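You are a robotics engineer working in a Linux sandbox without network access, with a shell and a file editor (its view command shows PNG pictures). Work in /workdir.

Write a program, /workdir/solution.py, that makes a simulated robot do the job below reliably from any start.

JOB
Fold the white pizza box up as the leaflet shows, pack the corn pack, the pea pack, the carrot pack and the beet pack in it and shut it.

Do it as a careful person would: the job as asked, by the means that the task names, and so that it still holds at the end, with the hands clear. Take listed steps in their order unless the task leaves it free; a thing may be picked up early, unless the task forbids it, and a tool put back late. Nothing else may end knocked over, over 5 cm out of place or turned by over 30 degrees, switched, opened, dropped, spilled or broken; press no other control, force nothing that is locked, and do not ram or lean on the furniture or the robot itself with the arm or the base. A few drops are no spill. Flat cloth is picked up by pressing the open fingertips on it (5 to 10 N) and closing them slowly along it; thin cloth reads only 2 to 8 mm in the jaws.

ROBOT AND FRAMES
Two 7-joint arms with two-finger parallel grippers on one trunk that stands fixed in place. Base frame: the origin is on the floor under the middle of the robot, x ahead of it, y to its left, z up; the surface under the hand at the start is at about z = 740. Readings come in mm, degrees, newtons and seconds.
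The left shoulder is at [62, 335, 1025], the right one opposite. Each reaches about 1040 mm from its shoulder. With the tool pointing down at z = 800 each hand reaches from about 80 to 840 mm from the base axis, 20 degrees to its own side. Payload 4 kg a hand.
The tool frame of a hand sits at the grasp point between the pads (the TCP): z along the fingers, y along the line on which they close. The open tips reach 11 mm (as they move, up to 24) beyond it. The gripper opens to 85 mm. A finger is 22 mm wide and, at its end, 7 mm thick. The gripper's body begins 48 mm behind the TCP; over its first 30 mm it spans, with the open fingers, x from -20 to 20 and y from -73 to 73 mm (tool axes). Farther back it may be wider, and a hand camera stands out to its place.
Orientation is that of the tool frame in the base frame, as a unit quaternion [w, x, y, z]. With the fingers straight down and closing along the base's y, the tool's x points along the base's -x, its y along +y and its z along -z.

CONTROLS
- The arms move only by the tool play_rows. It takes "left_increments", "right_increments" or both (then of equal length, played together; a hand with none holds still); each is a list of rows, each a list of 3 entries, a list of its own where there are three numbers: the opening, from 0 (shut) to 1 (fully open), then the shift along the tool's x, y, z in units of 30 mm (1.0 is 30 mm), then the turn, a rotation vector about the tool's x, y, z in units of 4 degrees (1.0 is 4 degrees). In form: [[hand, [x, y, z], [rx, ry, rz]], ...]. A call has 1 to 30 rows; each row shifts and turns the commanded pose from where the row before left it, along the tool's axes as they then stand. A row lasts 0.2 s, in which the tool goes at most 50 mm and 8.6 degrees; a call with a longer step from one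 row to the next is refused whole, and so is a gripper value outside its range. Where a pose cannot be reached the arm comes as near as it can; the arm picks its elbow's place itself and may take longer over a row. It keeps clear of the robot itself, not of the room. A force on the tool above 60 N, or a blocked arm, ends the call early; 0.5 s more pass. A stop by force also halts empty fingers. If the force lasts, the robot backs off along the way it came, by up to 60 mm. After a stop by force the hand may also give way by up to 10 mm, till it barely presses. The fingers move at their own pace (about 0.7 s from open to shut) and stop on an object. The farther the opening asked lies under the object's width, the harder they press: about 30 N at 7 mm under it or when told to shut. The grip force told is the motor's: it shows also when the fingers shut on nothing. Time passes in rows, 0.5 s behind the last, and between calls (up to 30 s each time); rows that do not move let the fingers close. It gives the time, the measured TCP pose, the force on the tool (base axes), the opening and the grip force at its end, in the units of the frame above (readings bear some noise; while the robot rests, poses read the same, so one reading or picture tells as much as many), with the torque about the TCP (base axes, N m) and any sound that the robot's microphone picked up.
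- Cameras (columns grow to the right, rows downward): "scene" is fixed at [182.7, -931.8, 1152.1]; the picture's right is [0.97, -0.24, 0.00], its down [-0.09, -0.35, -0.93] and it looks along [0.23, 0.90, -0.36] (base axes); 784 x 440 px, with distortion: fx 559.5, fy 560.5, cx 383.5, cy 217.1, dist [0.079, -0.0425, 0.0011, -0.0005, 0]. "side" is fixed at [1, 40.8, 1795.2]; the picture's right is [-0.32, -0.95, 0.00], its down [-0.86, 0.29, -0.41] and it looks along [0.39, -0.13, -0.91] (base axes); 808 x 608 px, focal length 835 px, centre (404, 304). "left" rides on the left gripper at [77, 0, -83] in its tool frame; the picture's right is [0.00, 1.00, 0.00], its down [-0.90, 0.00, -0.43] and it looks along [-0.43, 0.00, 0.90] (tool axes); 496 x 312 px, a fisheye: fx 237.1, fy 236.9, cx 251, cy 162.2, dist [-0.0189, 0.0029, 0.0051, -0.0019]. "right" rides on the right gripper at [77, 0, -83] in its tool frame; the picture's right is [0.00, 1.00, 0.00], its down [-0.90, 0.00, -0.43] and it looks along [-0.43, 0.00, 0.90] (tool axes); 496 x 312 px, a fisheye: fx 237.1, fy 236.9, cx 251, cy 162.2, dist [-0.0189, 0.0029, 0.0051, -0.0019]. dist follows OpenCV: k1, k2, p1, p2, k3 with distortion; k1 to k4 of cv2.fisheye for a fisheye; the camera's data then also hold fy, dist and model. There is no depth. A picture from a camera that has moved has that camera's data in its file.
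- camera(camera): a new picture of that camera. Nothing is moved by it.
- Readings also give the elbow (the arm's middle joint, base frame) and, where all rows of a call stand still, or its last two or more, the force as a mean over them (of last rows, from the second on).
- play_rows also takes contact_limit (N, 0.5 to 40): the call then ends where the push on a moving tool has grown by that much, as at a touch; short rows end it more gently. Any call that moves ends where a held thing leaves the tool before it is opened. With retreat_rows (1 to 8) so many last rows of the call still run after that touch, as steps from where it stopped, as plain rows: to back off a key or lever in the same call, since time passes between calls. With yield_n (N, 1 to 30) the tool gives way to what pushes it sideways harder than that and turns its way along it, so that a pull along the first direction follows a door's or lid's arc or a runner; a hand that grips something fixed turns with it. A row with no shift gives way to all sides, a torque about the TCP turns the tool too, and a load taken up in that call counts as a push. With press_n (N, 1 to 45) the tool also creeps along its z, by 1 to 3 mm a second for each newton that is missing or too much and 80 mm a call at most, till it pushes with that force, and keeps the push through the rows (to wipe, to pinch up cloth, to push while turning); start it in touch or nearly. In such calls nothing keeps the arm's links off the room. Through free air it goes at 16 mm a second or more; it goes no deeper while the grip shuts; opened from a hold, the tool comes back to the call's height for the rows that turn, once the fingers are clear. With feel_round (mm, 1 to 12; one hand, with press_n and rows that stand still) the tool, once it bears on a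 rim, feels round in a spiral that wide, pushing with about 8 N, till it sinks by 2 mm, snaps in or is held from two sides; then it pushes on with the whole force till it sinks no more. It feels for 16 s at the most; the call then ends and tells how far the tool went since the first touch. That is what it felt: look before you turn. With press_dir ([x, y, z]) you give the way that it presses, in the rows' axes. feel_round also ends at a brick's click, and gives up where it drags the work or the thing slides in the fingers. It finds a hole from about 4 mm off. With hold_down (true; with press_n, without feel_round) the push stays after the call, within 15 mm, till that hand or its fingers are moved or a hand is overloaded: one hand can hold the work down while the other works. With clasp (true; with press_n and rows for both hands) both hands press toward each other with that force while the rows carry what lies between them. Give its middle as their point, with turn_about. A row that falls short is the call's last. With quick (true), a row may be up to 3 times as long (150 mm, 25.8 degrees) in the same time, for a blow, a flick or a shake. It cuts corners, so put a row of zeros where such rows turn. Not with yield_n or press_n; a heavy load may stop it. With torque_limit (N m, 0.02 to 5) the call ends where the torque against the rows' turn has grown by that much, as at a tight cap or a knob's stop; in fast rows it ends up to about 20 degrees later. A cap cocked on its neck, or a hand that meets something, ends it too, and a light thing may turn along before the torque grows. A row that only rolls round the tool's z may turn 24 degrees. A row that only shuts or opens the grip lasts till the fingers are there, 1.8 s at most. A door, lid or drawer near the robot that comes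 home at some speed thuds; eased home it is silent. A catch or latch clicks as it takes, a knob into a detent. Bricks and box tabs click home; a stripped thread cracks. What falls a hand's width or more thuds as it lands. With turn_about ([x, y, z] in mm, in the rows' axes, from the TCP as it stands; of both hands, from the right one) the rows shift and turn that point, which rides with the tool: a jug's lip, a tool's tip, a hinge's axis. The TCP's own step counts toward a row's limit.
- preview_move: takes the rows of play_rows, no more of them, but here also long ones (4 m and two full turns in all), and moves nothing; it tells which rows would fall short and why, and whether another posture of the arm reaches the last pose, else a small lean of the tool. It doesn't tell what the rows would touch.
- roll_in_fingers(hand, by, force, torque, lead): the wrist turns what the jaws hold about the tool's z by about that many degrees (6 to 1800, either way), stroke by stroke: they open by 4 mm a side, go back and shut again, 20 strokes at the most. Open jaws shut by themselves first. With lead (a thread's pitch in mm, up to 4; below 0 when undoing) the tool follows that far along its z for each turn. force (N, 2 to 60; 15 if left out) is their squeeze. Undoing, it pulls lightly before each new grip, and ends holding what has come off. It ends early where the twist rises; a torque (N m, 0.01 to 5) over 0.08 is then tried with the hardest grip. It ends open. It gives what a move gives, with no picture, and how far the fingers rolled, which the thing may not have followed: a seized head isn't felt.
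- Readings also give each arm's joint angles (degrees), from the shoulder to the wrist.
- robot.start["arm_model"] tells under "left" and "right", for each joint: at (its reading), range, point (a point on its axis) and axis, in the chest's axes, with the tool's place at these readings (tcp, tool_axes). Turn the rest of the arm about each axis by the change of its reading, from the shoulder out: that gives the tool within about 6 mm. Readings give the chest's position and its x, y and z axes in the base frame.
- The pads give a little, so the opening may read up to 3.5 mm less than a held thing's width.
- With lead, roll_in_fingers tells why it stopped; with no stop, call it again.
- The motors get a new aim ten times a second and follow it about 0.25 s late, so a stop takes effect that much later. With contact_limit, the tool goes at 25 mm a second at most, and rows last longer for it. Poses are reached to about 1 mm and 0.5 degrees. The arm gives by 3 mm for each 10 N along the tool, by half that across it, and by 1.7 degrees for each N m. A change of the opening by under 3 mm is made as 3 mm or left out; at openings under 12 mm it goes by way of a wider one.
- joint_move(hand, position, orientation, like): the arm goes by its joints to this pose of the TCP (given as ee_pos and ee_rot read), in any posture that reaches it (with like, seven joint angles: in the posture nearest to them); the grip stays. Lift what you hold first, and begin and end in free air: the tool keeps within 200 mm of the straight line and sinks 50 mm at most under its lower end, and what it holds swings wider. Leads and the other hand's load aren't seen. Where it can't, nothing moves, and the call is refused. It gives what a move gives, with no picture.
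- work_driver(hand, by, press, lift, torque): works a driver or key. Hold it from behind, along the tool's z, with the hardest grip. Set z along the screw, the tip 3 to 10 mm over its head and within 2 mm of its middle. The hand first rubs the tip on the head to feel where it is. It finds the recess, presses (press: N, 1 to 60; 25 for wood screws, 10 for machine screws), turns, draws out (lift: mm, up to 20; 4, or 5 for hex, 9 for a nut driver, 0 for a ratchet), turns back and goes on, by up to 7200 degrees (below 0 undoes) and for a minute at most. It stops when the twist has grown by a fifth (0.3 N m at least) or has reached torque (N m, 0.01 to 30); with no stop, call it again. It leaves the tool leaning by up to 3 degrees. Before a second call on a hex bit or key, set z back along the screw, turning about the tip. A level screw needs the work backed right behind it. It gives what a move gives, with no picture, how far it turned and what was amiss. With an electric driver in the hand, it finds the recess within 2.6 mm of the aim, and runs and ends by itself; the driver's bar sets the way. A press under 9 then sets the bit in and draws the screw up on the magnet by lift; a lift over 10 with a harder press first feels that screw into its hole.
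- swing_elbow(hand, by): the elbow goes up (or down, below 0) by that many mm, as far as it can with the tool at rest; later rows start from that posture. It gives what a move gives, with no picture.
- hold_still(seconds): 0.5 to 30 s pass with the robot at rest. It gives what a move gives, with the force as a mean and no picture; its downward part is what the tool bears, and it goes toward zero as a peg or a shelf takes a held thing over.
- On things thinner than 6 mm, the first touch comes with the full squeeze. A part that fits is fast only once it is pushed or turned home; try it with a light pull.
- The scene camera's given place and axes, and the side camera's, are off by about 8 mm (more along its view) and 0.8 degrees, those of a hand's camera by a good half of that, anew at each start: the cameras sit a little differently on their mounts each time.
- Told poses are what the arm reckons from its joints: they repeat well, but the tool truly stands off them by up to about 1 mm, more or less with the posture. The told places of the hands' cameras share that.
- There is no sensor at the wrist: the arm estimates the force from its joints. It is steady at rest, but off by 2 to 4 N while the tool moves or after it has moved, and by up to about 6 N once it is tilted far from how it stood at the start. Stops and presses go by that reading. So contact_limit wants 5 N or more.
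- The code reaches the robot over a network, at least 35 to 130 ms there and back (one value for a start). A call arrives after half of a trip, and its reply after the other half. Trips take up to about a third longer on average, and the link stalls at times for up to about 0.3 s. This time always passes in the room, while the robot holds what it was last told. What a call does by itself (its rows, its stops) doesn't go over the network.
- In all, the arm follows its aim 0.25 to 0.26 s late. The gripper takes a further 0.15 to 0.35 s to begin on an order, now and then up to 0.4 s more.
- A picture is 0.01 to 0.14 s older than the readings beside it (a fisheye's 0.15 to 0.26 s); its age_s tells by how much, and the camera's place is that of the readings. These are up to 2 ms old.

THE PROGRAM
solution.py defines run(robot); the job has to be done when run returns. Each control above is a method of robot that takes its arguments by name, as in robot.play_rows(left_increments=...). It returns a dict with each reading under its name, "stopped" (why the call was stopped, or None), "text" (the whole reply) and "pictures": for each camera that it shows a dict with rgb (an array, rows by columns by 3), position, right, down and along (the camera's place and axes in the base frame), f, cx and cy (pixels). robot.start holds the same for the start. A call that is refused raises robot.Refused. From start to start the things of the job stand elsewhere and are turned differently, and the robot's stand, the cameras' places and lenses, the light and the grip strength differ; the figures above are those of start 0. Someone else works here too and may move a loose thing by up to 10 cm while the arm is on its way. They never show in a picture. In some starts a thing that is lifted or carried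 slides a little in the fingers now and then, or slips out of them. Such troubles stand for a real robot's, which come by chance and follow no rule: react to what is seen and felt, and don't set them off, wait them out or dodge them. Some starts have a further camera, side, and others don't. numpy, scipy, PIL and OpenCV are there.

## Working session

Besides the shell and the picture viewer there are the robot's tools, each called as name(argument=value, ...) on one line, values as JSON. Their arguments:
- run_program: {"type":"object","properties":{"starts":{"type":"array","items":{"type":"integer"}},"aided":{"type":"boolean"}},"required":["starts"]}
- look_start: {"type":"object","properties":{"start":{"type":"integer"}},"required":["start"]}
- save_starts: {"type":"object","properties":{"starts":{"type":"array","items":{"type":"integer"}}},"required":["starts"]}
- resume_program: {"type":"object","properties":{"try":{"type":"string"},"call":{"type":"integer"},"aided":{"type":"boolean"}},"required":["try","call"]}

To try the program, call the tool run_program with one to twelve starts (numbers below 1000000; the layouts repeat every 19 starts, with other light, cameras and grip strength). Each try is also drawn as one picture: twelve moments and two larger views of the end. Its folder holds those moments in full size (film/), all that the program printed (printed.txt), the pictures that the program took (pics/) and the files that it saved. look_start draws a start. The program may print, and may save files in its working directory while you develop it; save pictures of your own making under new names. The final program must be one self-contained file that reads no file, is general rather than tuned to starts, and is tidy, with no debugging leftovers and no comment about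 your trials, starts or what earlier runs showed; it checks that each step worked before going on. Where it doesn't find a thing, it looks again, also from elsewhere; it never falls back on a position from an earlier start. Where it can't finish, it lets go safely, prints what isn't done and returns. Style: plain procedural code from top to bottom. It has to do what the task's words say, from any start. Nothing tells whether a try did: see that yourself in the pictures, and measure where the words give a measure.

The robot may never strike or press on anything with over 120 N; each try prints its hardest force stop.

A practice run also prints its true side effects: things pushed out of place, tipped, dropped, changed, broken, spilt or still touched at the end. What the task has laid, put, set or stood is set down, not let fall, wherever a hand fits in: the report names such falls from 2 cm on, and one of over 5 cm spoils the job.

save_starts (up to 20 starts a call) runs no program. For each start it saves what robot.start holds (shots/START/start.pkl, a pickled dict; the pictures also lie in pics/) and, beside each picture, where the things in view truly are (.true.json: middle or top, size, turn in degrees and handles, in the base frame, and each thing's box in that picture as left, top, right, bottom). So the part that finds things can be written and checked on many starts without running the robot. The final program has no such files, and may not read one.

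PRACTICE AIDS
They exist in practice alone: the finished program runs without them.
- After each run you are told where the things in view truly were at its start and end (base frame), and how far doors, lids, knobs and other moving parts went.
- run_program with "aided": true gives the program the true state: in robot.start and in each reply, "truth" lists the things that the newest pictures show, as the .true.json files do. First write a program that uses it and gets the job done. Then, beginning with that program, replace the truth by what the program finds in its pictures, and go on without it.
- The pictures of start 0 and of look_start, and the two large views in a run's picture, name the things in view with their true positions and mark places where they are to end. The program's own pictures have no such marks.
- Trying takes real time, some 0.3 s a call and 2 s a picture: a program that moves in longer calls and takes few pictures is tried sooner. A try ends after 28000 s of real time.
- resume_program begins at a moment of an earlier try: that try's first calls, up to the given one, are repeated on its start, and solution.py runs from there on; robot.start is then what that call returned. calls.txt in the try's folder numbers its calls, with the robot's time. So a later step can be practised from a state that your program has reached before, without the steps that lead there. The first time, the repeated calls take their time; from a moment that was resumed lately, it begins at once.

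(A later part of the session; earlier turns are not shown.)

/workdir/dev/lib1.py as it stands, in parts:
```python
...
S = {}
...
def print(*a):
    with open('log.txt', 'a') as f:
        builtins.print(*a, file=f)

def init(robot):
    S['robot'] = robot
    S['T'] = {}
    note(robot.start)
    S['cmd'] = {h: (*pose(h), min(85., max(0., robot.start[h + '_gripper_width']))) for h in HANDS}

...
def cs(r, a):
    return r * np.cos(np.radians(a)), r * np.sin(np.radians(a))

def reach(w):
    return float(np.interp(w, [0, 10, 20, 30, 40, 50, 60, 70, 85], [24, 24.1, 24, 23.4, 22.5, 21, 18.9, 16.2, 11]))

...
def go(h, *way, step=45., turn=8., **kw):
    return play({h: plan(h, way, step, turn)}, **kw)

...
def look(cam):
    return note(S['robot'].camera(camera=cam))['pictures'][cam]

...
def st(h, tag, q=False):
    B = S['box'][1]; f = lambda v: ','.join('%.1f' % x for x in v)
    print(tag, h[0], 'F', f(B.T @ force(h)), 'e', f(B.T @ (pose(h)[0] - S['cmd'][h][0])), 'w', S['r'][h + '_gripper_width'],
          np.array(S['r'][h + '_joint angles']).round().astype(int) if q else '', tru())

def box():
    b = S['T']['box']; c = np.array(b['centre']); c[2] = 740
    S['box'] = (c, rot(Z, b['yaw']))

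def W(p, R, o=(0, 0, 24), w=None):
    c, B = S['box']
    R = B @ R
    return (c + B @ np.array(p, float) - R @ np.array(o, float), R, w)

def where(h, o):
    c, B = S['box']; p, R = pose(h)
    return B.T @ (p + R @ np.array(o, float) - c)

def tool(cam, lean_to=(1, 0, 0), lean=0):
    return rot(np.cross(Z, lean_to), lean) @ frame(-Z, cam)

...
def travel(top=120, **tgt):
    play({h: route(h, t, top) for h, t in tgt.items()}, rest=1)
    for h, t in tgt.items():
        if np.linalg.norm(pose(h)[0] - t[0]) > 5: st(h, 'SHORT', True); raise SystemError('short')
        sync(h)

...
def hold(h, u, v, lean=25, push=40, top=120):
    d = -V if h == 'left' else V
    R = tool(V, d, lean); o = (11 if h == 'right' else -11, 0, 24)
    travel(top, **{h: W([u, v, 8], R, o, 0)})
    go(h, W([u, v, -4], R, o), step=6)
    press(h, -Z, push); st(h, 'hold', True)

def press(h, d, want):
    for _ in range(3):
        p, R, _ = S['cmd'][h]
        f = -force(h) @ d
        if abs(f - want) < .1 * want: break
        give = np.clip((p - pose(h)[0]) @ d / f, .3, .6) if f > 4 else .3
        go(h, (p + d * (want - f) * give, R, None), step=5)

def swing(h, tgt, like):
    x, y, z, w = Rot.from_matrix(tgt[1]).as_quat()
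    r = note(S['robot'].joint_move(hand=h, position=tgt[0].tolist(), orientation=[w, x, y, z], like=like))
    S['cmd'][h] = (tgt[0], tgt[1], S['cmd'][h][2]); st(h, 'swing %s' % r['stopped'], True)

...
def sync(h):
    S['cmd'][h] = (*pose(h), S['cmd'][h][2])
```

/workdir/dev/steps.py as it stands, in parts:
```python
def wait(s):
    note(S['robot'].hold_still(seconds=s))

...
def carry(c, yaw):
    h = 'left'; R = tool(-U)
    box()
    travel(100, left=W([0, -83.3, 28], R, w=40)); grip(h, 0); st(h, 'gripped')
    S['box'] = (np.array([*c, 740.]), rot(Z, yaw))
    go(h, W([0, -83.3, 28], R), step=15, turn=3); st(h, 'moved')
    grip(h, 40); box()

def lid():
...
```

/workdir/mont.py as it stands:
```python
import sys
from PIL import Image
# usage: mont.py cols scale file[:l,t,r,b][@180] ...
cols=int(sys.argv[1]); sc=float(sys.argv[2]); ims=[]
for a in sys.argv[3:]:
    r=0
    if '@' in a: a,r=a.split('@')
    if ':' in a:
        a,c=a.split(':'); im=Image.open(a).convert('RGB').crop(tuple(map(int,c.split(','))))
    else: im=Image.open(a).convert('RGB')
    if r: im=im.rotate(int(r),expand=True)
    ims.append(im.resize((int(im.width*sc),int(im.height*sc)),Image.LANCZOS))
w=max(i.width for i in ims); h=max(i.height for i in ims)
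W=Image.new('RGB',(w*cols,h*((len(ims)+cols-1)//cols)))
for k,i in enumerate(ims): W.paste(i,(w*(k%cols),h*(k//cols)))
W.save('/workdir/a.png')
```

View /workdir/a.png

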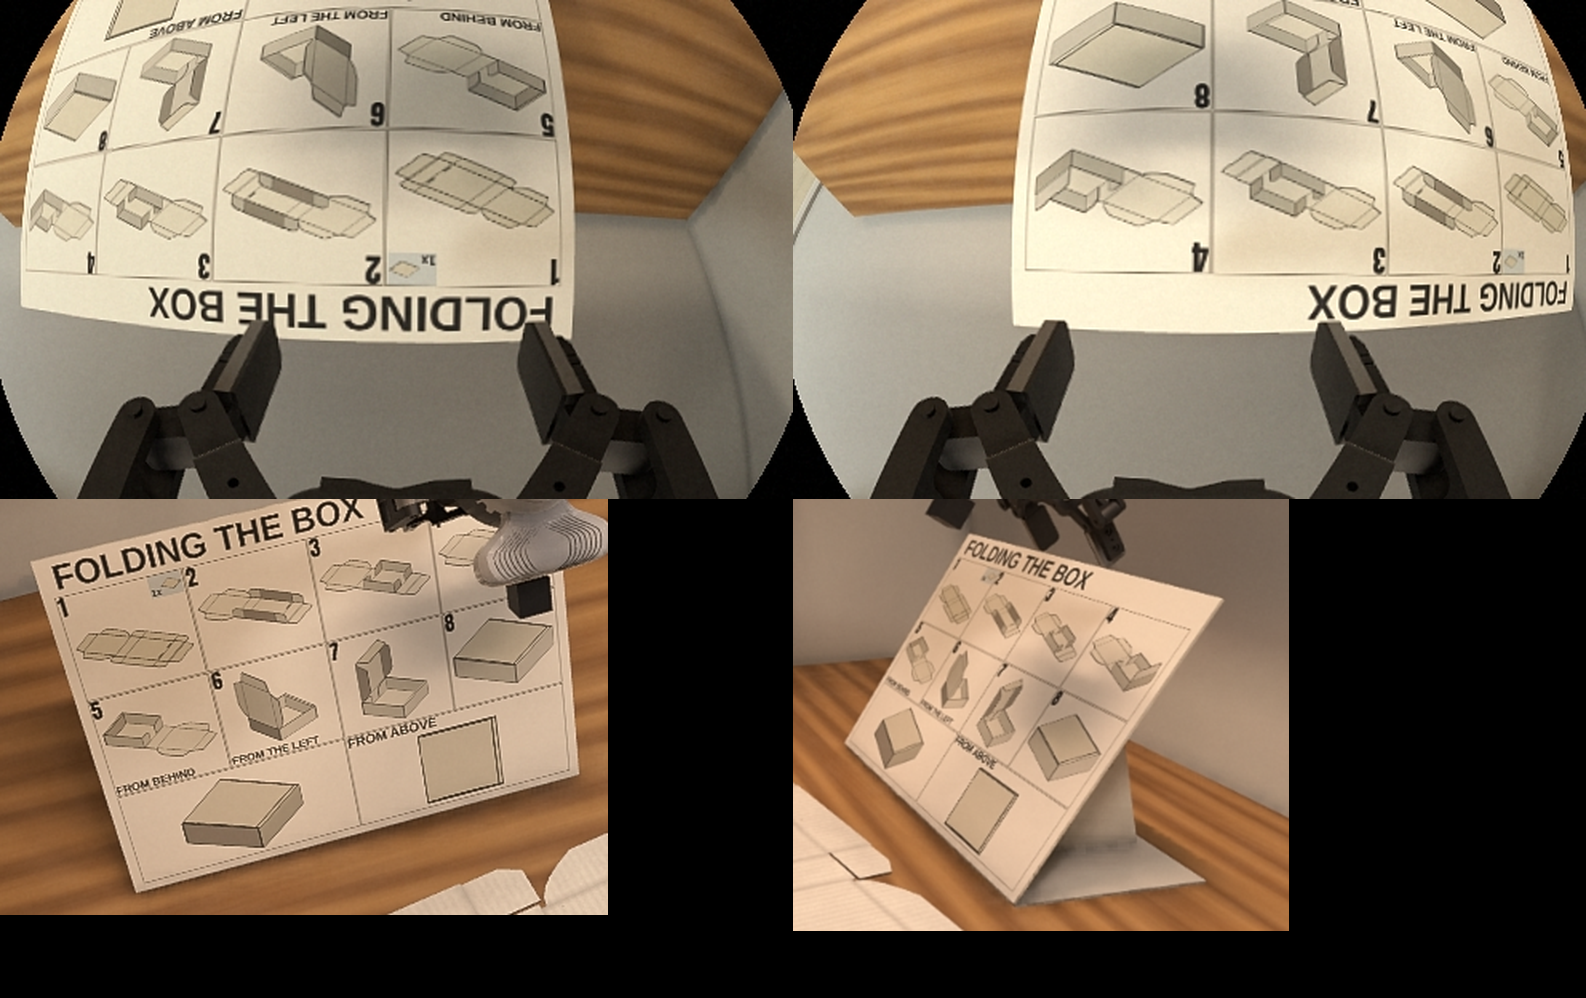

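```bash
cd /workdir/dev; cat > e6.py <<'E'

def run(robot):
    init(robot); look('scene'); box()
    carry((400, -45), 180)
    lid()
    travel(left=W([0, -83, 150], tool(V), w=85), right=W([0, 380, 150], tool(-U), w=85))
    look('scene'); st('left', 'end'); look('right'); st('left', 'end')
E
cat lib1.py steps.py e6.py > ../solution.py
```

```text
(no output)
```

resume_program(try="026_start0", call=95, aided=true)

```text
start 0: the program ran to its end; ended at 339 s after 52 calls; force stops 0; side effects: none; picture: runs/027_start0/film.png
truly, at the start (base frame, mm): white pizza box middle [387.0, -125.0, 741.0], turned -173.0 degrees; corn pack middle [336.0, 221.0, 753.0], turned -88.0 degrees; white pizza box inside top [387.0, -127.0, 743.0], turned -173.0 degrees; pea pack middle [334.0, 143.0, 753.0], turned -93.0 degrees; carrot pack middle [432.0, 219.0, 753.0], turned -95.0 degrees; beet pack middle [430.0, 141.0, 753.0], turned -89.0 degrees; white pizza box left side middle [493.0, -112.0, 741.0], turned to -0.0 degrees (shut 90.0, open 0.0); white pizza box left front ear middle [478.0, 0.0, 741.0], turned to -0.0 degrees (shut 90.0, open 0.0); white pizza box front wall middle [373.0, -14.0, 741.0], turned to -0.0 degrees (shut 90.0, open 0.0); white pizza box wall top middle [369.0, 14.0, 741.0], turned to -0.0 degrees (shut 90.0, open 0.0); box folding leaflet middle [701.0, -128.0, 873.0], turned -91.0 degrees; white pizza box left back ear middle [507.0, -222.0, 741.0], turned to 0.0 degrees (shut 90.0, open 0.0); white pizza box back wall middle [401.0, -236.0, 741.0], turned to -0.0 degrees (shut 90.0, open 0.0); white pizza box inner wall middle [365.0, 42.0, 741.0], turned to 0.0 degrees (shut 90.0, open 0.0); white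 pizza box right side middle [281.0, -139.0, 741.0], turned to -0.0 degrees (shut 90.0, open 0.0); white pizza box right front ear middle [267.0, -27.0, 741.0], turned to -0.0 degrees (shut 90.0, open 0.0)
truly, at the end (base frame, mm): white pizza box middle [409.0, -48.0, 742.0], turned 179.0 degrees; corn pack middle [336.0, 221.0, 753.0], turned -88.0 degrees; white pizza box inside top [409.0, -50.0, 743.0], turned 179.0 degrees; pea pack middle [334.0, 143.0, 753.0], turned -93.0 degrees; carrot pack middle [432.0, 219.0, 753.0], turned -95.0 degrees; beet pack middle [430.0, 141.0, 753.0], turned -89.0 degrees; white pizza box wall top middle [411.0, 35.0, 792.0], turned to 86.2 degrees (shut 90.0, open 0.0); white pizza box inner wall middle [411.0, 32.0, 767.0], turned to 92.9 degrees (shut 90.0, open 0.0); white pizza box front wall middle [412.0, 39.0, 767.0], turned to 89.4 degrees (shut 90.0, open 0.0); white pizza box right front ear middle [359.0, 37.0, 767.0], turned to 89.6 degrees (shut 90.0, open 0.0); white pizza box left front ear middle [464.0, 34.0, 767.0], turned to 89.6 degrees (shut 90.0, open 0.0); white pizza box lid flap middle [402.0, -343.0, 762.0], turned to 103.2 degrees (shut 90.0, open 0.0); white pizza box right side middle [328.0, -46.0, 767.0], turned to 89.1 degrees (shut 90.0, open 0.0); white pizza box left side middle [491.0, -50.0, 767.0], turned to 89.1 degrees (shut 90.0, open 0.0); white pizza box right back ear middle [353.0, -131.0, 767.0], turned to 87.8 degrees (shut 90.0, open 0.0); pack tray middle [383.0, 181.0, 745.0], turned -91.0 degrees
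truly, parts that move: white pizza box left side turns from 90 (shut) to 0 (open) degrees: -0 at the start, -0 to 141 on the way, 89.1 at the end; white pizza box left front ear turns from 90 (shut) to 0 (open) degrees: -0 at the start, -13.4 to 155.7 on the way, 89.6 at the end; white pizza box front wall turns from 90 (shut) to 0 (open) degrees: -0 at the start, -0 to 91.7 on the way, 89.4 at the end; white pizza box wall top turns from 90 (shut) to 0 (open) degrees: -0 at the start, -0 to 89.4 on the way, 86.2 at the end; white pizza box left back ear turns from 90 (shut) to 0 (open) degrees: 0 at the start, -13.4 to 156 on the way, 86.2 at the end; white pizza box back wall turns from 90 (shut) to 0 (open) degrees: -0 at the start, -0.3 to -0 on the way, -0.1 at the end; white pizza box inner wall turns from 90 (shut) to 0 (open) degrees: 0 at the start, 0 to 120.2 on the way, 92.9 at the end; white pizza box right side turns from 90 (shut) to 0 (open) degrees: -0 at the start, -0 to 141.7 on the way, 89.1 at the end
```

```bash
cd /workdir; ./lg
```

```text
gripped l F -0.4,-0.8,-0.8 e 0.0,0.0,0.1 w 9.7  LS=89 RS=89 LF=90 RF=90 LB=86 FW=90 WT=88 IW=93 box=390,-128,742/-173/0
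moved l F 0.7,-0.7,-1.3 e -0.1,0.3,0.7 w 9.7  box=401,-46,742/-180/0
hold r F 5.9,-0.0,40.7 e 0.1,0.3,15.2 w 0.0 [-36  44 -23 119 -16  29 -57] FW=89 WT=86
pre l F 11.2,-2.2,4.7 e 9.6,1.2,1.6 w 85.6  RB=88
a18 l F 13.3,-2.3,-2.1 e 11.8,0.7,-3.3 w 85.6  RW=8 box=404,-46,742/180/0
a36 l F 13.4,-1.7,-3.2 e 12.4,0.1,-3.6 w 85.6  RW=17 box=407,-46,742/179/0
lifted l F 15.6,-6.3,1.2 e 13.2,0.2,-0.3 w 85.6  RW=31
closed l F 2.1,-1.5,3.5 e 0.3,0.3,1.3 w 23.7  RW=129
over l F 2.8,-1.0,3.2 e -0.2,1.1,3.3 w 23.7 [68 58 -8 67 33 53  0] RW=159
rel l F 0.9,-1.2,-0.3 e -0.1,0.6,-0.9 w 23.7  RW=95
hold l F 8.3,-19.5,42.8 e -0.8,1.4,28.2 w 0.0 [ 36  55 -28  88  20  21  24] box=407,-47,742/179/0
pre r F -13.8,0.5,-0.9 e -9.2,-0.2,2.1 w 85.6  LW=1 box=408,-48,742/179/0
a18 r F -16.9,1.6,-2.4 e -10.7,1.7,2.3 w 85.6  LW=17 box=409,-49,742/179/0
a36 r F -13.5,3.9,1.8 e -9.9,1.2,3.3 w 85.6  LW=31
lifted r F -13.8,3.2,4.8 e -10.4,1.4,4.6 w 85.6  LW=44
closed r F -0.7,-0.0,3.1 e -1.7,-0.3,1.6 w 23.9  LW=127
over r F -3.8,0.2,7.4 e -1.2,-0.3,1.7 w 23.9 [  -5   47  -11   96    8   58 -101] LW=160
rel r F -1.1,-0.3,0.1 e -0.6,-0.2,0.2 w 23.9  LW=96
pre r F -2.2,13.9,3.6 e -0.8,7.7,1.3 w 85.6  
a18 r F -3.4,16.8,0.5 e -1.0,10.2,0.7 w 85.6  FL=16
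a36 r F 0.4,16.9,5.8 e -1.0,9.2,3.1 w 85.6  FL=32
lifted r F -1.4,15.2,9.8 e -1.4,8.2,4.5 w 85.6  FL=48
closed r F -0.9,1.2,2.1 e 0.1,-0.1,0.4 w 23.7  FL=131
over r F -0.8,6.5,10.9 e -0.2,1.5,2.9 w 23.9 [-44  49 -45 117  26  30 -14] FL=172
rel r F -1.4,-1.3,-1.1 e -0.4,0.2,0.9 w 23.7  FL=103 box=409,-50,742/179/0
end l F 0.4,-0.2,-0.4 e 0.0,0.0,0.0 w 85.1  box=409,-48,742/179/0
end l F 0.4,-0.2,-0.4 e 0.0,0.0,0.0 w 85.1  
```

```bash
cd /workdir; ls runs/027_start0/pics; tail -4 runs/027_start0/calls.txt; python3 mont.py 2 1.6 $(ls runs/027_start0/pics/*scene.png | tail -1):200,120,600,432 $(ls runs/027_start0/pics/*right.png | tail -1)
```

```text
124_scene.json
124_scene.png
181_scene.json
181_scene.png
182_right.json
182_right.png
144 336.5 s play_rows
145 339.3 s play_rows
146 339.3 s camera
147 339.4 s camera
```

View /workdir/a.png

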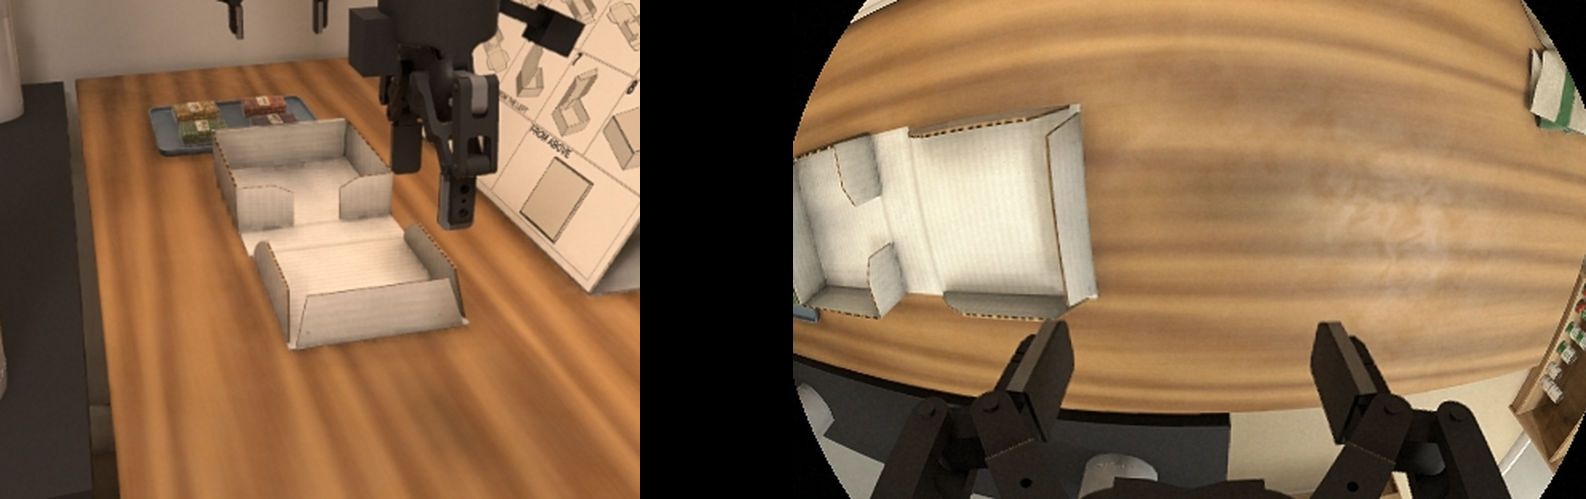

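```bash
cd /workdir/dev; cat >> steps.py <<'E'

def back():
    h = 'right'; L = 214.3; org = 86.6 * V; out = V; cam = -U
    hold('left', 0, -35, push=30); box()
    def at(r, z, tilt, w=85):
        R = tool(cam, out, tilt)
        return W(org + r * out + z * Z, R, (0, np.sign(R[:, 1] @ out) * w / 2, reach(w)), w)
    travel(120, right=at(L + 9, 10, 3))
    go(h, at(L + 9, 4, 3), rest=2); sync(h)
    r0 = L - 4
    go(h, at(L + 9, -2, 3), at(r0, -2, 3), step=4); st(h, 'pre')
    arc = lambda *A: [at(*cs(r0 - 3 * min(1, a / 15), a), 3 + max(0, a - 10) * .7) for a in A]
    go(h, *arc(3, 6, 9), step=5); st(h, 'a9')
    go(h, *arc(12, 15, 18, 21), step=12); st(h, 'a21')
    go(h, *arc(24, 27, 30, 33, 36), step=12); st(h, 'a36')
    go(h, *[at(*cs(r, a), 25) for r, a in ((205, 40), (201, 45), (197, 50), (195, 55))], step=12); st(h, 'a55')
    go(h, *[at(*cs(193, a), 25) for a in (65, 75, 85, 95)], step=20); st(h, 'a95')
    go(h, *[at(*cs(191, a), 25) for a in (100, 106)], step=20, rest=10); st(h, 'a106', True)
    look('scene')
    go(h, *[at(*cs(193, a), 25) for a in (95, 80, 65, 50, 40)], at(230, 130, 25), step=20); st(h, 'rel')
    look('scene'); st(h, 'rel')
    travel(left=W([0, -83, 130], tool(-U), w=0))
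E
cat > e6.py <<'E'

def run(robot):
    init(robot); look('scene'); box()
    back()
E
cat lib1.py steps.py e6.py > ../solution.py
```

```text
(no output)
```

resume_program(try="027_start0", call=145, aided=true)

```text
start 0: the program ran to its end; ended at 370 s after 17 calls; force stops 0; side effects: none; picture: runs/028_start0/film.png
truly, at the start (base frame, mm): white pizza box middle [387.0, -125.0, 741.0], turned -173.0 degrees; corn pack middle [336.0, 221.0, 753.0], turned -88.0 degrees; white pizza box inside top [387.0, -127.0, 743.0], turned -173.0 degrees; pea pack middle [334.0, 143.0, 753.0], turned -93.0 degrees; carrot pack middle [432.0, 219.0, 753.0], turned -95.0 degrees; beet pack middle [430.0, 141.0, 753.0], turned -89.0 degrees; white pizza box left side middle [493.0, -112.0, 741.0], turned to -0.0 degrees (shut 90.0, open 0.0); white pizza box left front ear middle [478.0, 0.0, 741.0], turned to -0.0 degrees (shut 90.0, open 0.0); white pizza box front wall middle [373.0, -14.0, 741.0], turned to -0.0 degrees (shut 90.0, open 0.0); white pizza box wall top middle [369.0, 14.0, 741.0], turned to -0.0 degrees (shut 90.0, open 0.0); box folding leaflet middle [701.0, -128.0, 873.0], turned -91.0 degrees; white pizza box left back ear middle [507.0, -222.0, 741.0], turned to 0.0 degrees (shut 90.0, open 0.0); white pizza box back wall middle [401.0, -236.0, 741.0], turned to -0.0 degrees (shut 90.0, open 0.0); white pizza box inner wall middle [365.0, 42.0, 741.0], turned to 0.0 degrees (shut 90.0, open 0.0); white pizza box right side middle [281.0, -139.0, 741.0], turned to -0.0 degrees (shut 90.0, open 0.0); white pizza box right front ear middle [267.0, -27.0, 741.0], turned to -0.0 degrees (shut 90.0, open 0.0)
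truly, at the end (base frame, mm): white pizza box middle [410.0, -48.0, 742.0], turned 179.0 degrees; corn pack middle [336.0, 221.0, 753.0], turned -88.0 degrees; white pizza box inside top [410.0, -50.0, 743.0], turned 179.0 degrees; pea pack middle [334.0, 143.0, 753.0], turned -93.0 degrees; carrot pack middle [432.0, 219.0, 753.0], turned -95.0 degrees; beet pack middle [430.0, 141.0, 753.0], turned -89.0 degrees; white pizza box lid flap middle [403.0, -334.0, 797.0], turned to 103.0 degrees (shut 90.0, open 0.0); white pizza box wall top middle [412.0, 35.0, 792.0], turned to 86.2 degrees (shut 90.0, open 0.0); white pizza box inner wall middle [412.0, 32.0, 767.0], turned to 92.9 degrees (shut 90.0, open 0.0); white pizza box front wall middle [412.0, 39.0, 767.0], turned to 89.4 degrees (shut 90.0, open 0.0); white pizza box left front ear middle [464.0, 34.0, 767.0], turned to 89.6 degrees (shut 90.0, open 0.0); white pizza box lid middle [405.0, -264.0, 760.0], turned to 13.3 degrees (shut 90.0, open 0.0); white pizza box left lid wing middle [480.0, -265.0, 780.0], turned to 96.1 degrees (shut 90.0, open 0.0); white pizza box right lid wing middle [329.0, -261.0, 780.0], turned to 94.9 degrees (shut 90.0, open 0.0); white pizza box right side middle [328.0, -46.0, 767.0], turned to 89.1 degrees (shut 90.0, open 0.0); white pizza box left side middle [492.0, -50.0, 767.0], turned to 89.1 degrees (shut 90.0, open 0.0)
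truly, parts that move: white pizza box left side turns from 90 (shut) to 0 (open) degrees: -0 at the start, -0 to 89.2 on the way, 89.1 at the end; white pizza box left front ear turns from 90 (shut) to 0 (open) degrees: -0 at the start, -0 to 89.6 on the way, 89.6 at the end; white pizza box front wall turns from 90 (shut) to 0 (open) degrees: -0 at the start, -0 to 89.5 on the way, 89.4 at the end; white pizza box wall top turns from 90 (shut) to 0 (open) degrees: -0 at the start, -0 to 87.9 on the way, 86.2 at the end; white pizza box left back ear turns from 90 (shut) to 0 (open) degrees: 0 at the start, 0 to 86.3 on the way, 86.2 at the end; white pizza box back wall turns from 90 (shut) to 0 (open) degrees: -0 at the start, -0.1 to -0 on the way, -0 at the end; white pizza box inner wall turns from 90 (shut) to 0 (open) degrees: 0 at the start, 0 to 92.9 on the way, 92.9 at the end; white pizza box right side turns from 90 (shut) to 0 (open) degrees: -0 at the start, -0 to 89.2 on the way, 89.1 at the end
```

```bash
cd /workdir; ./lg; d=$(ls -d runs/* | tail -1); tail -2 $d/calls.txt; python3 mont.py 2 1.3 $(for f in $(ls $d/pics/*scene.png | tail -2); do echo $f:200,20,600,432; done)
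```

```text
hold l F 6.6,-8.9,31.5 e -0.2,0.1,15.7 w 0.0 [  8  48 -34 113  15  11  48] LS=89 RS=89 LF=90 LB=86 RB=88 FW=89 WT=86 IW=93 FL=103 box=409,-48,741/179/0
pre r F -0.6,7.9,4.1 e -0.9,3.5,1.6 w 85.6  LW=96 RW=95 box=410,-48,741/179/0
a9 r F -3.6,8.2,1.2 e -1.1,4.7,-0.3 w 85.6  LID=7
a21 r F -1.9,8.9,0.8 e -1.3,3.7,0.2 w 85.6  LID=18
a36 r F -0.6,1.7,-0.2 e -1.2,1.4,0.0 w 85.1  LID=28
a55 r F -0.4,0.1,0.8 e -1.0,0.3,0.3 w 85.1  
a95 r F -1.1,0.3,1.1 e -1.2,0.2,0.6 w 85.1  
a106 r F -1.6,0.3,-1.0 e -1.5,0.3,-0.1 w 85.1 [-18  30 -60 109   9  40 -42] 
rel r F -1.9,-2.0,-0.8 e -0.1,0.4,-1.4 w 85.1  
rel r F -1.9,-2.0,-0.8 e -0.1,0.4,-1.4 w 85.1  
161 365.8 s camera
162 369.9 s play_rows
```

View /workdir/a.png

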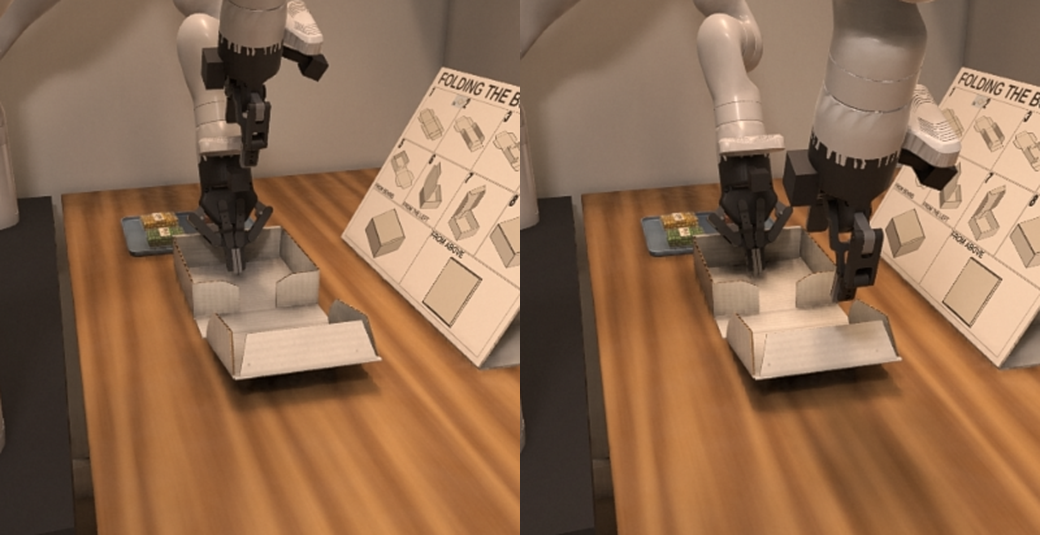

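```bash
cd /workdir/dev; python3 - <<'E'
s=open('steps.py').read()
s=s[:s.index('def back():')]
s+='''def lidpt(b, t, s):
    return np.array([0, 86.6, 1.4]) + np.r_[0, cs(50.4, b)] + np.r_[0, cs(s, b + t)] + np.r_[0, cs(1.4, b + t - 90)]

def wallhold(push=25):
    h = 'left'; R = tool(V, -V, 35); o = (-11, 0, 24)
    travel(100, left=W([0, -83.3, 62], R, o, 0))
    go(h, W([0, -83.3, 48], R, o), step=6)
    press(h, -Z, push); st(h, 'hold', True); print(S['r']['left_elbow'], where(h, o))

def back():
    h = 'right'; L = 163.9; org = 137 * V; out = V; cam = -U
    wallhold(); box()
    def to(p, tilt, w=85):
        R = tool(cam, out, tilt)
        return W(p, R, (0, np.sign(R[:, 1] @ out) * w / 2, reach(w)), w)
    at = lambda r, z, tilt: to(org + r * out + z * Z, tilt)
    travel(120, right=at(L + 9, 10, 3))
    go(h, at(L + 9, 4, 3), rest=2); sync(h)
    r0 = L - 5
    go(h, at(L + 9, -2, 3), at(r0, -2, 3), step=4); st(h, 'pre')
    arc = lambda *A: [at(*cs(r0 - 2 * min(1, a / 15), a), 3 + max(0, a - 15) * .7) for a in A]
    go(h, *arc(3, 6, 9), step=5); st(h, 'a9')
    go(h, *arc(15, 21, 27), step=12); st(h, 'a27')
    go(h, *arc(33, 39, 45), step=12); st(h, 'a45')
    go(h, *[at(*cs(r, a), 30) for r, a in ((153, 48), (146, 50), (135, 50))], step=8); st(h, 'a50')
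    for B in ((10, 20, 30), (40, 50, 60), (70, 80, 90)):
        go(h, *[to(lidpt(b, 50, 135 + b / 6), 30 - b / 9) for b in B], step=20); st(h, 'b%d' % B[-1])
    go(h, to(lidpt(90, 58, 150), 20), rest=10); st(h, 'up', True); st('left', 'holder')
    look('scene')
    go(h, *[to(lidpt(b, t, 150), 25) for b, t in ((80, 45), (65, 35), (50, 25), (40, 15))], to([0, 280, 190], 25), step=20); st(h, 'rel')
    look('scene'); st(h, 'rel')
    travel(left=W([0, -83, 130], tool(V), w=0))

def shut():
    h = 'right'; box(); wallhold()
    def at(b, t, s=138):
        return W(lidpt(b, t, s), tool(V, V, np.interp(b + t, [80, 130], [30, 0])), (-11, 0, 24), 0)
    travel(130, right=at(35, 15))
    go(h, *[at(*k) for k in ((45, 25), (55, 32), (65, 40), (78, 46), (90, 52), (90, 62))], step=20); st(h, 't62')
    go('left', W([0, -95, 62], tool(V, -V, 35), (-11, 0, 24)), W([0, -170, 110], tool(V, -V, 20)), step=15); st(h, 'alone')
    for t in (70, 76, 82, 87, 90, 92):
        go(h, at(90, t), step=6); st(h, 't%d' % t)
    look('scene')
    wait(10)
    for t in (88, 84, 78, 70, 60):
        go(h, at(90, t), step=6); st(h, 't%d' % t)
    look('scene')
'''
open('steps.py','w').write(s)
E
cat > e6.py <<'E'

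def run(robot):
    init(robot); look('scene'); box()
    back(); shut()
E
cat lib1.py steps.py e6.py > ../solution.py
```

```text
(no output)
```

resume_program(try="027_start0", call=145, aided=true)

```text
start 0: the program crashed; ended at 368 s after 20 calls; force stops 1, the hardest at 72 N; side effects: sampler lid is still touched; sampler flap is still touched; pressed on wallx+ with the arm or base; picture: runs/029_start0/film.png
truly, at the start (base frame, mm): white pizza box middle [387.0, -125.0, 741.0], turned -173.0 degrees; corn pack middle [336.0, 221.0, 753.0], turned -88.0 degrees; white pizza box inside top [387.0, -127.0, 743.0], turned -173.0 degrees; pea pack middle [334.0, 143.0, 753.0], turned -93.0 degrees; carrot pack middle [432.0, 219.0, 753.0], turned -95.0 degrees; beet pack middle [430.0, 141.0, 753.0], turned -89.0 degrees; white pizza box left side middle [493.0, -112.0, 741.0], turned to -0.0 degrees (shut 90.0, open 0.0); white pizza box left front ear middle [478.0, 0.0, 741.0], turned to -0.0 degrees (shut 90.0, open 0.0); white pizza box front wall middle [373.0, -14.0, 741.0], turned to -0.0 degrees (shut 90.0, open 0.0); white pizza box wall top middle [369.0, 14.0, 741.0], turned to -0.0 degrees (shut 90.0, open 0.0); box folding leaflet middle [701.0, -128.0, 873.0], turned -91.0 degrees; white pizza box left back ear middle [507.0, -222.0, 741.0], turned to 0.0 degrees (shut 90.0, open 0.0); white pizza box back wall middle [401.0, -236.0, 741.0], turned to -0.0 degrees (shut 90.0, open 0.0); white pizza box inner wall middle [365.0, 42.0, 741.0], turned to 0.0 degrees (shut 90.0, open 0.0); white pizza box right side middle [281.0, -139.0, 741.0], turned to -0.0 degrees (shut 90.0, open 0.0); white pizza box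 right front ear middle [267.0, -27.0, 741.0], turned to -0.0 degrees (shut 90.0, open 0.0)
truly, at the end (base frame, mm): white pizza box middle [470.0, 19.0, 765.0], turned 150.0 degrees; corn pack middle [335.0, 224.0, 753.0], turned -88.0 degrees; white pizza box inside top [469.0, 18.0, 767.0], turned 150.0 degrees; pea pack middle [334.0, 146.0, 753.0], turned -93.0 degrees; carrot pack middle [431.0, 223.0, 753.0], turned -95.0 degrees; beet pack middle [410.0, 154.0, 753.0], turned -101.0 degrees; white pizza box lid flap middle [408.0, -54.0, 987.0], turned to 53.8 degrees (shut 90.0, open 0.0); white pizza box lid middle [403.0, -75.0, 894.0], turned to 43.0 degrees (shut 90.0, open 0.0); white pizza box right lid wing middle [346.0, -19.0, 891.0], turned to 89.1 degrees (shut 90.0, open 0.0); white pizza box left lid wing middle [477.0, -96.0, 902.0], turned to 96.0 degrees (shut 90.0, open 0.0); white pizza box right back ear middle [380.0, -22.0, 796.0], turned to 87.1 degrees (shut 90.0, open 0.0); white pizza box back wall middle [416.0, -68.0, 794.0], turned to 42.5 degrees (shut 90.0, open 0.0); white pizza box left back ear middle [473.0, -77.0, 804.0], turned to 86.0 degrees (shut 90.0, open 0.0); white pizza box right side middle [399.0, 64.0, 784.0], turned to 89.6 degrees (shut 90.0, open 0.0); white pizza box left side middle [540.0, -18.0, 796.0], turned to 89.6 degrees (shut 90.0, open 0.0); white pizza box wall top middle [512.0, 98.0, 804.0], turned to 92.4 degrees (shut 90.0, open 0.0)
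truly, parts that move: white pizza box left side turns from 90 (shut) to 0 (open) degrees: -0 at the start, -0 to 89.6 on the way, 89.6 at the end; white pizza box left front ear turns from 90 (shut) to 0 (open) degrees: -0 at the start, -0 to 90.1 on the way, 90.1 at the end; white pizza box front wall turns from 90 (shut) to 0 (open) degrees: -0 at the start, -0 to 90.5 on the way, 90.5 at the end; white pizza box wall top turns from 90 (shut) to 0 (open) degrees: -0 at the start, -0 to 92.4 on the way, 92.4 at the end; white pizza box left back ear turns from 90 (shut) to 0 (open) degrees: 0 at the start, 0 to 87.3 on the way, 86 at the end; white pizza box back wall turns from 90 (shut) to 0 (open) degrees: -0 at the start, -0 to 51.5 on the way, 42.5 at the end; white pizza box inner wall turns from 90 (shut) to 0 (open) degrees: 0 at the start, 0 to 92.9 on the way, 86.8 at the end; white pizza box right side turns from 90 (shut) to 0 (open) degrees: -0 at the start, -0 to 89.6 on the way, 89.6 at the end
Traceback (most recent call last):
  File "solution.py", line 339, in run
    back(); shut()
    ~~~~^^
  File "solution.py", line 320, in back
    travel(left=W([0, -83, 130], tool(V), w=0))
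    ~~~~~~^^^^^^^^^^^^^^^^^^^^^^^^^^^^^^^^^^^^^
  File "solution.py", line 149, in travel
    if np.linalg.norm(pose(h)[0] - t[0]) > 5: st(h, 'SHORT', True); raise SystemError('short')
                                                                    ^^^^^^^^^^^^^^^^^^^^^^^^^^
SystemError: short
```

```bash
cd /workdir; cat > sc <<'E'
#!/bin/bash
cd /workdir; d=$(ls -d runs/* | tail -1); python3 mont.py ${2:-3} ${3:-1.2} $(for f in $(ls $d/pics/*scene.png | tail -${1:-3}); do echo $f:200,60,560,400; done)
E
chmod +x sc; ./lg; ./sc 3
```

```text
hold l F 2.4,-4.8,26.3 e -0.2,1.2,12.0 w 0.0 [-16  50 -50 120  10  11  64] LS=89 RS=89 LF=90 RF=90 RB=88 FW=90 WT=88 IW=92 FL=103 box=409,-48,741/179/0
[361.8, 425.9, 1302.1] [ -0.5 -81.8  52.4]
pre r F -2.6,6.8,5.4 e -1.0,4.4,1.3 w 85.6  WT=90 IW=91 LW=96 RW=95
a9 r F -1.0,10.7,0.1 e -0.8,5.3,0.0 w 85.6  LID=6 box=409,-48,741/178/0
a27 r F -1.7,9.4,3.9 e -0.4,5.0,1.2 w 85.6  LID=26
a45 r F 0.1,7.4,5.0 e -0.6,4.2,1.9 w 85.6  IW=90 LID=44
a50 r F -1.0,-0.3,2.0 e 0.1,0.4,0.2 w 85.1  LID=43
b30 r F -1.5,1.2,-0.4 e -0.1,0.2,-0.3 w 85.1  WT=91 LID=53 box=409,-48,742/178/0
b60 r F -1.4,0.9,-1.5 e 0.1,0.1,-0.4 w 85.1  IW=89 LID=57 box=409,-48,741/178/0
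  stopped: stopped in row 6 (left hand): the force on the tool passed its limit at 72 N (the readings are from after the 
b90 r F 28.2,40.6,52.4 e 0.0,0.0,0.0 w 80.7  LS=90 RS=90 LB=87 WT=92 IW=87 LID=49 box=408,9,747/179/3
  stopped: stopped in row 1 (left hand): the arm was blocked (hand on the other arm); the commanded pose is now the measu
up r F 24.5,23.0,34.4 e 0.0,0.0,0.0 w 79.6 [-34  24 -77 116   1  31 -30] BW=52 LID=45 FL=90 box=418,-17,765/152/16
holder l F -25.9,-26.2,-35.8 e 0.0,0.0,0.0 w 0.0  
  stopped: stopped in row 1 (left hand): the arm was blocked (hand on the other arm); the commanded pose is now the measu
rel r F 8.8,28.7,7.6 e 0.0,0.0,0.0 w 82.1  LB=86 RB=87 BW=44 LID=32 FL=98 box=513,8,778/135/10
rel r F 8.8,28.7,7.6 e 0.0,0.0,0.0 w 82.1  
  stopped: stopped in row 4 (left hand): the arm was blocked (hand on the other arm); the commanded pose is now the measu
SHORT l F -4.5,-5.6,-1.7 e 0.0,0.0,0.0 w 0.0 [-20  49 -70 115  26  19  87] BW=42 LID=43 RW=89 FL=56 box=471,21,765/150/8
```

View /workdir/a.png

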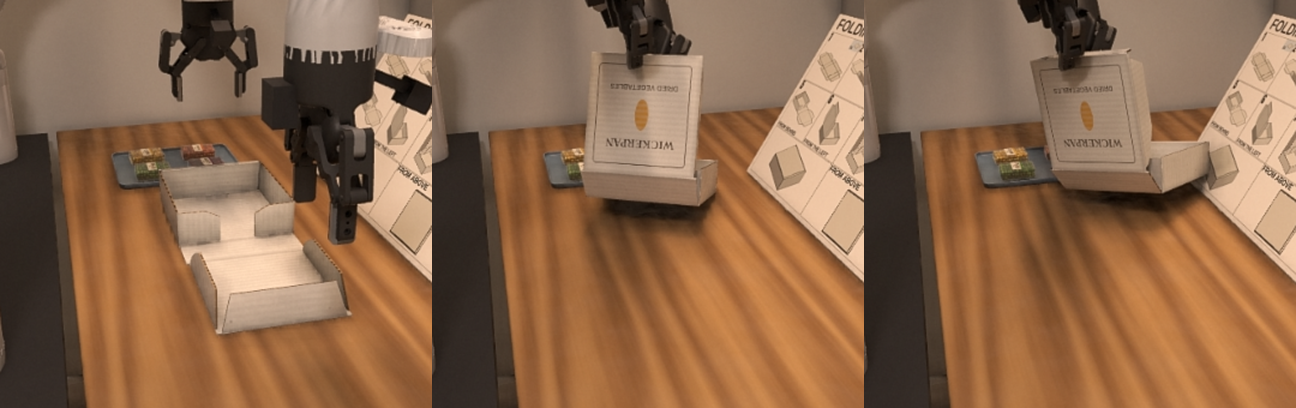

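```bash
cd /workdir/dev; python3 - <<'E'
s=open('steps.py').read()
s=s[:s.index('def wallhold(')]
s+='''def wall(v, z):
    R = tool(-U, -V, 40)
    return W([0, v, z], R, (0, -np.sign(R[:, 1] @ V) * 7, 24), 0)

def wallhold(push=25):
    h = 'left'
    go(h, wall(-84.5, 66), rest=2); go(h, wall(-84.5, 48), step=6)
    press(h, -Z, push); st(h, 'hold', True); print(S['r']['left_elbow'], where(h, (0, 0, 24)))

def pusher(b, t, s):
    return W(lidpt(b, t, s), tool(V, V, np.interp(b + t, [45, 80, 130], [50, 30, 0])), (-11, 0, 24), 0)

def back():
    h = 'right'; L = 163.9; org = 137 * V; out = V; cam = -U
    swing('left', wall(-130, 130), [15, 30, 0, 130, -85, 40, 60])
    wallhold(); box()
    def to(p, tilt, w=85):
        R = tool(cam, out, tilt)
        return W(p, R, (0, np.sign(R[:, 1] @ out) * w / 2, reach(w)), w)
    at = lambda r, z, tilt: to(org + r * out + z * Z, tilt)
    travel(120, right=at(L + 9, 10, 3))
    go(h, at(L + 9, 4, 3), rest=2); sync(h)
    r0 = L - 5
    go(h, at(L + 9, -2, 3), at(r0, -2, 3), step=4); st(h, 'pre')
    arc = lambda *A: [at(*cs(r0 - 2 * min(1, a / 15), a), 3 + max(0, a - 15) * .7) for a in A]
    go(h, *arc(3, 6, 9), step=5); st(h, 'a9')
    go(h, *arc(15, 21, 27), step=12); st(h, 'a27')
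    go(h, *arc(33, 39, 45), step=12); st(h, 'a45')
    go(h, *[at(*cs(r, a), 30) for r, a in ((153, 50), (146, 55), (135, 58))], step=8); st(h, 'a50')
    go(h, *[to(lidpt(b, 50, 135), 30) for b in (10, 20, 30)], step=20); st(h, 'b30')
    go(h, *[to(lidpt(b, t, s), 30) for b, t, s in ((20, 40, 135), (12, 25, 140), (8, 20, 160), (8, 22, 185))], step=20); st(h, 'rel')
    go(h, to([0, 320, 200], 10))
    travel(150, right=pusher(5, 15, 190)); look('scene'); st(h, 'under', True)
    go(h, *[pusher(b, t, s) for b, t, s in ((8, 20, 140), (15, 30, 100), (30, 40, 90))], step=20); st(h, 'b30')
    go(h, *[pusher(b, 42, 90) for b in (45, 60, 75, 90)], step=20); st(h, 'b90')
    go(h, pusher(90, 52, 90), rest=10); st(h, 'up', True); st('left', 'holder')
    look('scene'); st(h, 'up')
    go(h, *[pusher(b, t, 90) for b, t in ((80, 42), (65, 35), (50, 25), (40, 15))], pusher(30, 10, 150), step=20); st(h, 'rel')
    look('scene'); st(h, 'rel')

def shut():
    h = 'right'; box()
    at = lambda b, t, s=130: pusher(b, t, s)
    go(h, *[at(*k) for k in ((45, 25), (55, 32), (65, 40), (78, 46), (90, 52), (90, 62))], step=20); st(h, 't62')
    go('left', wall(-90, 60), wall(-150, 100), step=15); st(h, 'alone')
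    for t in (70, 76, 82, 87, 90, 92):
        go(h, at(90, t), step=6); st(h, 't%d' % t)
    look('scene'); st(h, 'down')
    wait(10)
    for t in (88, 84, 78, 70, 60):
        go(h, at(90, t), step=6); st(h, 't%d' % t)
    look('scene'); st(h, 'end')
'''
open('steps.py','w').write(s)
E
cat lib1.py steps.py e6.py > ../solution.py
```

```text
(no output)
```

resume_program(try="027_start0", call=145, aided=true)

```text
start 0: the program ran to its end; ended at 412 s after 39 calls; force stops 0; side effects: sampler lid is still touched; picture: runs/030_start0/film.png
truly, at the start (base frame, mm): white pizza box middle [387.0, -125.0, 741.0], turned -173.0 degrees; corn pack middle [336.0, 221.0, 753.0], turned -88.0 degrees; white pizza box inside top [387.0, -127.0, 743.0], turned -173.0 degrees; pea pack middle [334.0, 143.0, 753.0], turned -93.0 degrees; carrot pack middle [432.0, 219.0, 753.0], turned -95.0 degrees; beet pack middle [430.0, 141.0, 753.0], turned -89.0 degrees; white pizza box left side middle [493.0, -112.0, 741.0], turned to -0.0 degrees (shut 90.0, open 0.0); white pizza box left front ear middle [478.0, 0.0, 741.0], turned to -0.0 degrees (shut 90.0, open 0.0); white pizza box front wall middle [373.0, -14.0, 741.0], turned to -0.0 degrees (shut 90.0, open 0.0); white pizza box wall top middle [369.0, 14.0, 741.0], turned to -0.0 degrees (shut 90.0, open 0.0); box folding leaflet middle [701.0, -128.0, 873.0], turned -91.0 degrees; white pizza box left back ear middle [507.0, -222.0, 741.0], turned to 0.0 degrees (shut 90.0, open 0.0); white pizza box back wall middle [401.0, -236.0, 741.0], turned to -0.0 degrees (shut 90.0, open 0.0); white pizza box inner wall middle [365.0, 42.0, 741.0], turned to 0.0 degrees (shut 90.0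, open 0.0); white pizza box right side middle [281.0, -139.0, 741.0], turned to -0.0 degrees (shut 90.0, open 0.0); white pizza box right front ear middle [267.0, -27.0, 741.0], turned to -0.0 degrees (shut 90.0, open 0.0)
truly, at the end (base frame, mm): white pizza box middle [412.0, -37.0, 741.0], turned 180.0 degrees; corn pack middle [336.0, 221.0, 753.0], turned -88.0 degrees; white pizza box inside top [412.0, -39.0, 743.0], turned 180.0 degrees; pea pack middle [334.0, 143.0, 753.0], turned -93.0 degrees; carrot pack middle [432.0, 219.0, 753.0], turned -95.0 degrees; beet pack middle [430.0, 141.0, 753.0], turned -89.0 degrees; white pizza box lid flap middle [412.0, 17.0, 855.0], turned to 102.9 degrees (shut 90.0, open 0.0); white pizza box lid middle [412.0, -59.0, 833.0], turned to 65.8 degrees (shut 90.0, open 0.0); white pizza box wall top middle [412.0, 47.0, 791.0], turned to 92.4 degrees (shut 90.0, open 0.0); white pizza box left lid wing middle [487.0, -46.0, 818.0], turned to 96.0 degrees (shut 90.0, open 0.0); white pizza box right lid wing middle [337.0, -46.0, 818.0], turned to 94.4 degrees (shut 90.0, open 0.0); white pizza box front wall middle [412.0, 50.0, 767.0], turned to 89.4 degrees (shut 90.0, open 0.0); white pizza box inner wall middle [412.0, 43.0, 767.0], turned to 86.8 degrees (shut 90.0, open 0.0); pack tray middle [383.0, 181.0, 745.0], turned -91.0 degrees; white pizza box left side middle [494.0, -37.0, 767.0], turned to 89.7 degrees (shut 90.0, open 0.0); white pizza box right side middle [331.0, -37.0, 767.0], turned to 89.7 degrees (shut 90.0, open 0.0)
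truly, parts that move: white pizza box left side turns from 90 (shut) to 0 (open) degrees: -0 at the start, -0 to 89.7 on the way, 89.7 at the end; white pizza box left front ear turns from 90 (shut) to 0 (open) degrees: -0 at the start, -0 to 90.2 on the way, 90.2 at the end; white pizza box front wall turns from 90 (shut) to 0 (open) degrees: -0 at the start, -0 to 90.6 on the way, 89.4 at the end; white pizza box wall top turns from 90 (shut) to 0 (open) degrees: -0 at the start, -0 to 93.7 on the way, 92.4 at the end; white pizza box left back ear turns from 90 (shut) to 0 (open) degrees: 0 at the start, 0 to 86.2 on the way, 86.2 at the end; white pizza box back wall turns from 90 (shut) to 0 (open) degrees: -0 at the start, -0 to 83 on the way, 83 at the end; white pizza box inner wall turns from 90 (shut) to 0 (open) degrees: 0 at the start, 0 to 92.9 on the way, 86.8 at the end; white pizza box right side turns from 90 (shut) to 0 (open) degrees: -0 at the start, -0 to 89.7 on the way, 89.7 at the end
```

```bash
cd /workdir; ./lg; ./sc 5
```

```text
swing None l F -1.0,-2.2,-2.6 e -0.5,0.3,-0.1 w 85.1 [ 18  28  16 122 -66  54  49] LS=89 RS=89 LF=90 RF=90 FW=89 WT=86 IW=93 LW=96 FL=103 box=409,-48,742/179/0
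hold l F 4.8,-6.6,26.1 e -0.6,1.0,13.4 w 0.0 [ 20  40  10 123 -84  47  66] RB=88 FW=90 WT=88 IW=92 box=409,-48,741/179/0
[320.0, 242.0, 1344.1] [ -0.6 -77.7  54.3]
pre r F -2.2,9.0,5.2 e -0.3,4.3,1.2 w 85.6  WT=90 IW=91 RW=95
a9 r F -2.7,10.7,0.0 e 0.3,5.4,-0.4 w 85.6  FW=91 LID=7 box=409,-48,741/178/0
a27 r F 0.2,8.5,-0.4 e -0.0,4.6,1.5 w 85.6  LID=27
a45 r F 0.8,8.6,5.3 e -0.4,4.1,2.3 w 85.6  LID=44
a50 r F -1.8,0.6,-0.1 e 0.3,0.5,-0.3 w 85.1  FW=90 IW=90 LID=47 box=410,-48,741/178/0
b30 r F -0.6,1.2,-0.8 e -0.1,0.2,-0.2 w 85.1  LID=55
rel r F -0.7,-2.2,-1.0 e 0.1,0.6,0.7 w 85.1  WT=91 LID=21
under r F -1.2,-1.8,1.3 e 0.0,0.0,0.0 w 0.0 [-66  58 -40 105  -9  56 -51] 
b30 r F -1.5,1.1,0.6 e -0.2,-0.3,1.1 w 0.0  FW=91 IW=89 LID=50 box=411,-46,741/179/0
b90 r F -2.0,30.0,22.4 e -4.1,15.4,10.0 w 0.0  RS=90 WT=92 IW=88 LID=59 box=413,-42,742/180/0
up r F -2.0,1.0,0.8 e -0.9,-0.1,0.9 w 0.0 [  23   30  -18  104   12   48 -138] WT=93 IW=87 BW=83 LID=58 RW=94 box=413,-42,741/180/0
holder l F 2.0,-12.6,26.8 e -2.9,-4.4,13.0 w 0.0  
up r F -2.0,1.0,0.8 e -0.9,-0.1,0.9 w 0.0  
rel r F -1.9,-1.6,1.1 e -0.0,0.5,1.0 w 0.0  LS=90 WT=94 LID=29
rel r F -1.9,-1.6,1.1 e -0.0,0.5,1.0 w 0.0  
t62 r F -0.6,-0.1,3.0 e -0.9,-0.5,0.8 w 0.0  LID=61
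alone r F -0.7,0.4,2.8 e -1.4,0.1,0.6 w 0.0  FW=89 WT=92 LID=60 box=412,-38,741/180/0
t70 r F -0.2,-0.1,3.2 e -1.0,0.4,0.8 w 0.0  LID=68
t76 r F -1.6,2.1,2.3 e -0.9,-0.3,0.6 w 0.0  LID=74 box=412,-37,741/180/0
t82 r F -1.4,-0.6,1.7 e -1.2,-0.2,0.9 w 0.0  LID=81
t87 r F -1.9,0.7,1.8 e -0.6,-0.1,1.3 w 0.0  LID=86
t90 r F -1.5,1.1,1.3 e -0.7,-0.4,1.4 w 0.0  LID=89
t92 r F -1.4,1.6,1.0 e -0.6,-0.5,1.8 w 0.0  LID=91
down r F -1.4,1.6,1.0 e -0.6,-0.5,1.8 w 0.0  
t88 r F -0.5,0.1,-0.5 e -0.3,-0.3,1.2 w 0.0  LID=88
t84 r F -0.8,0.4,-1.8 e -0.0,0.0,1.7 w 0.0  LID=85
t78 r F -2.5,-0.8,-0.3 e 0.1,0.1,2.2 w 0.0  LID=80
t70 r F -1.2,-0.5,-0.5 e -0.4,0.2,2.0 w 0.0  LID=74
t60 r F -0.6,-0.6,-1.0 e -0.2,-0.0,1.0 w 0.0  LID=66
end r F -0.6,-0.6,-1.0 e -0.2,-0.0,1.0 w 0.0  
```

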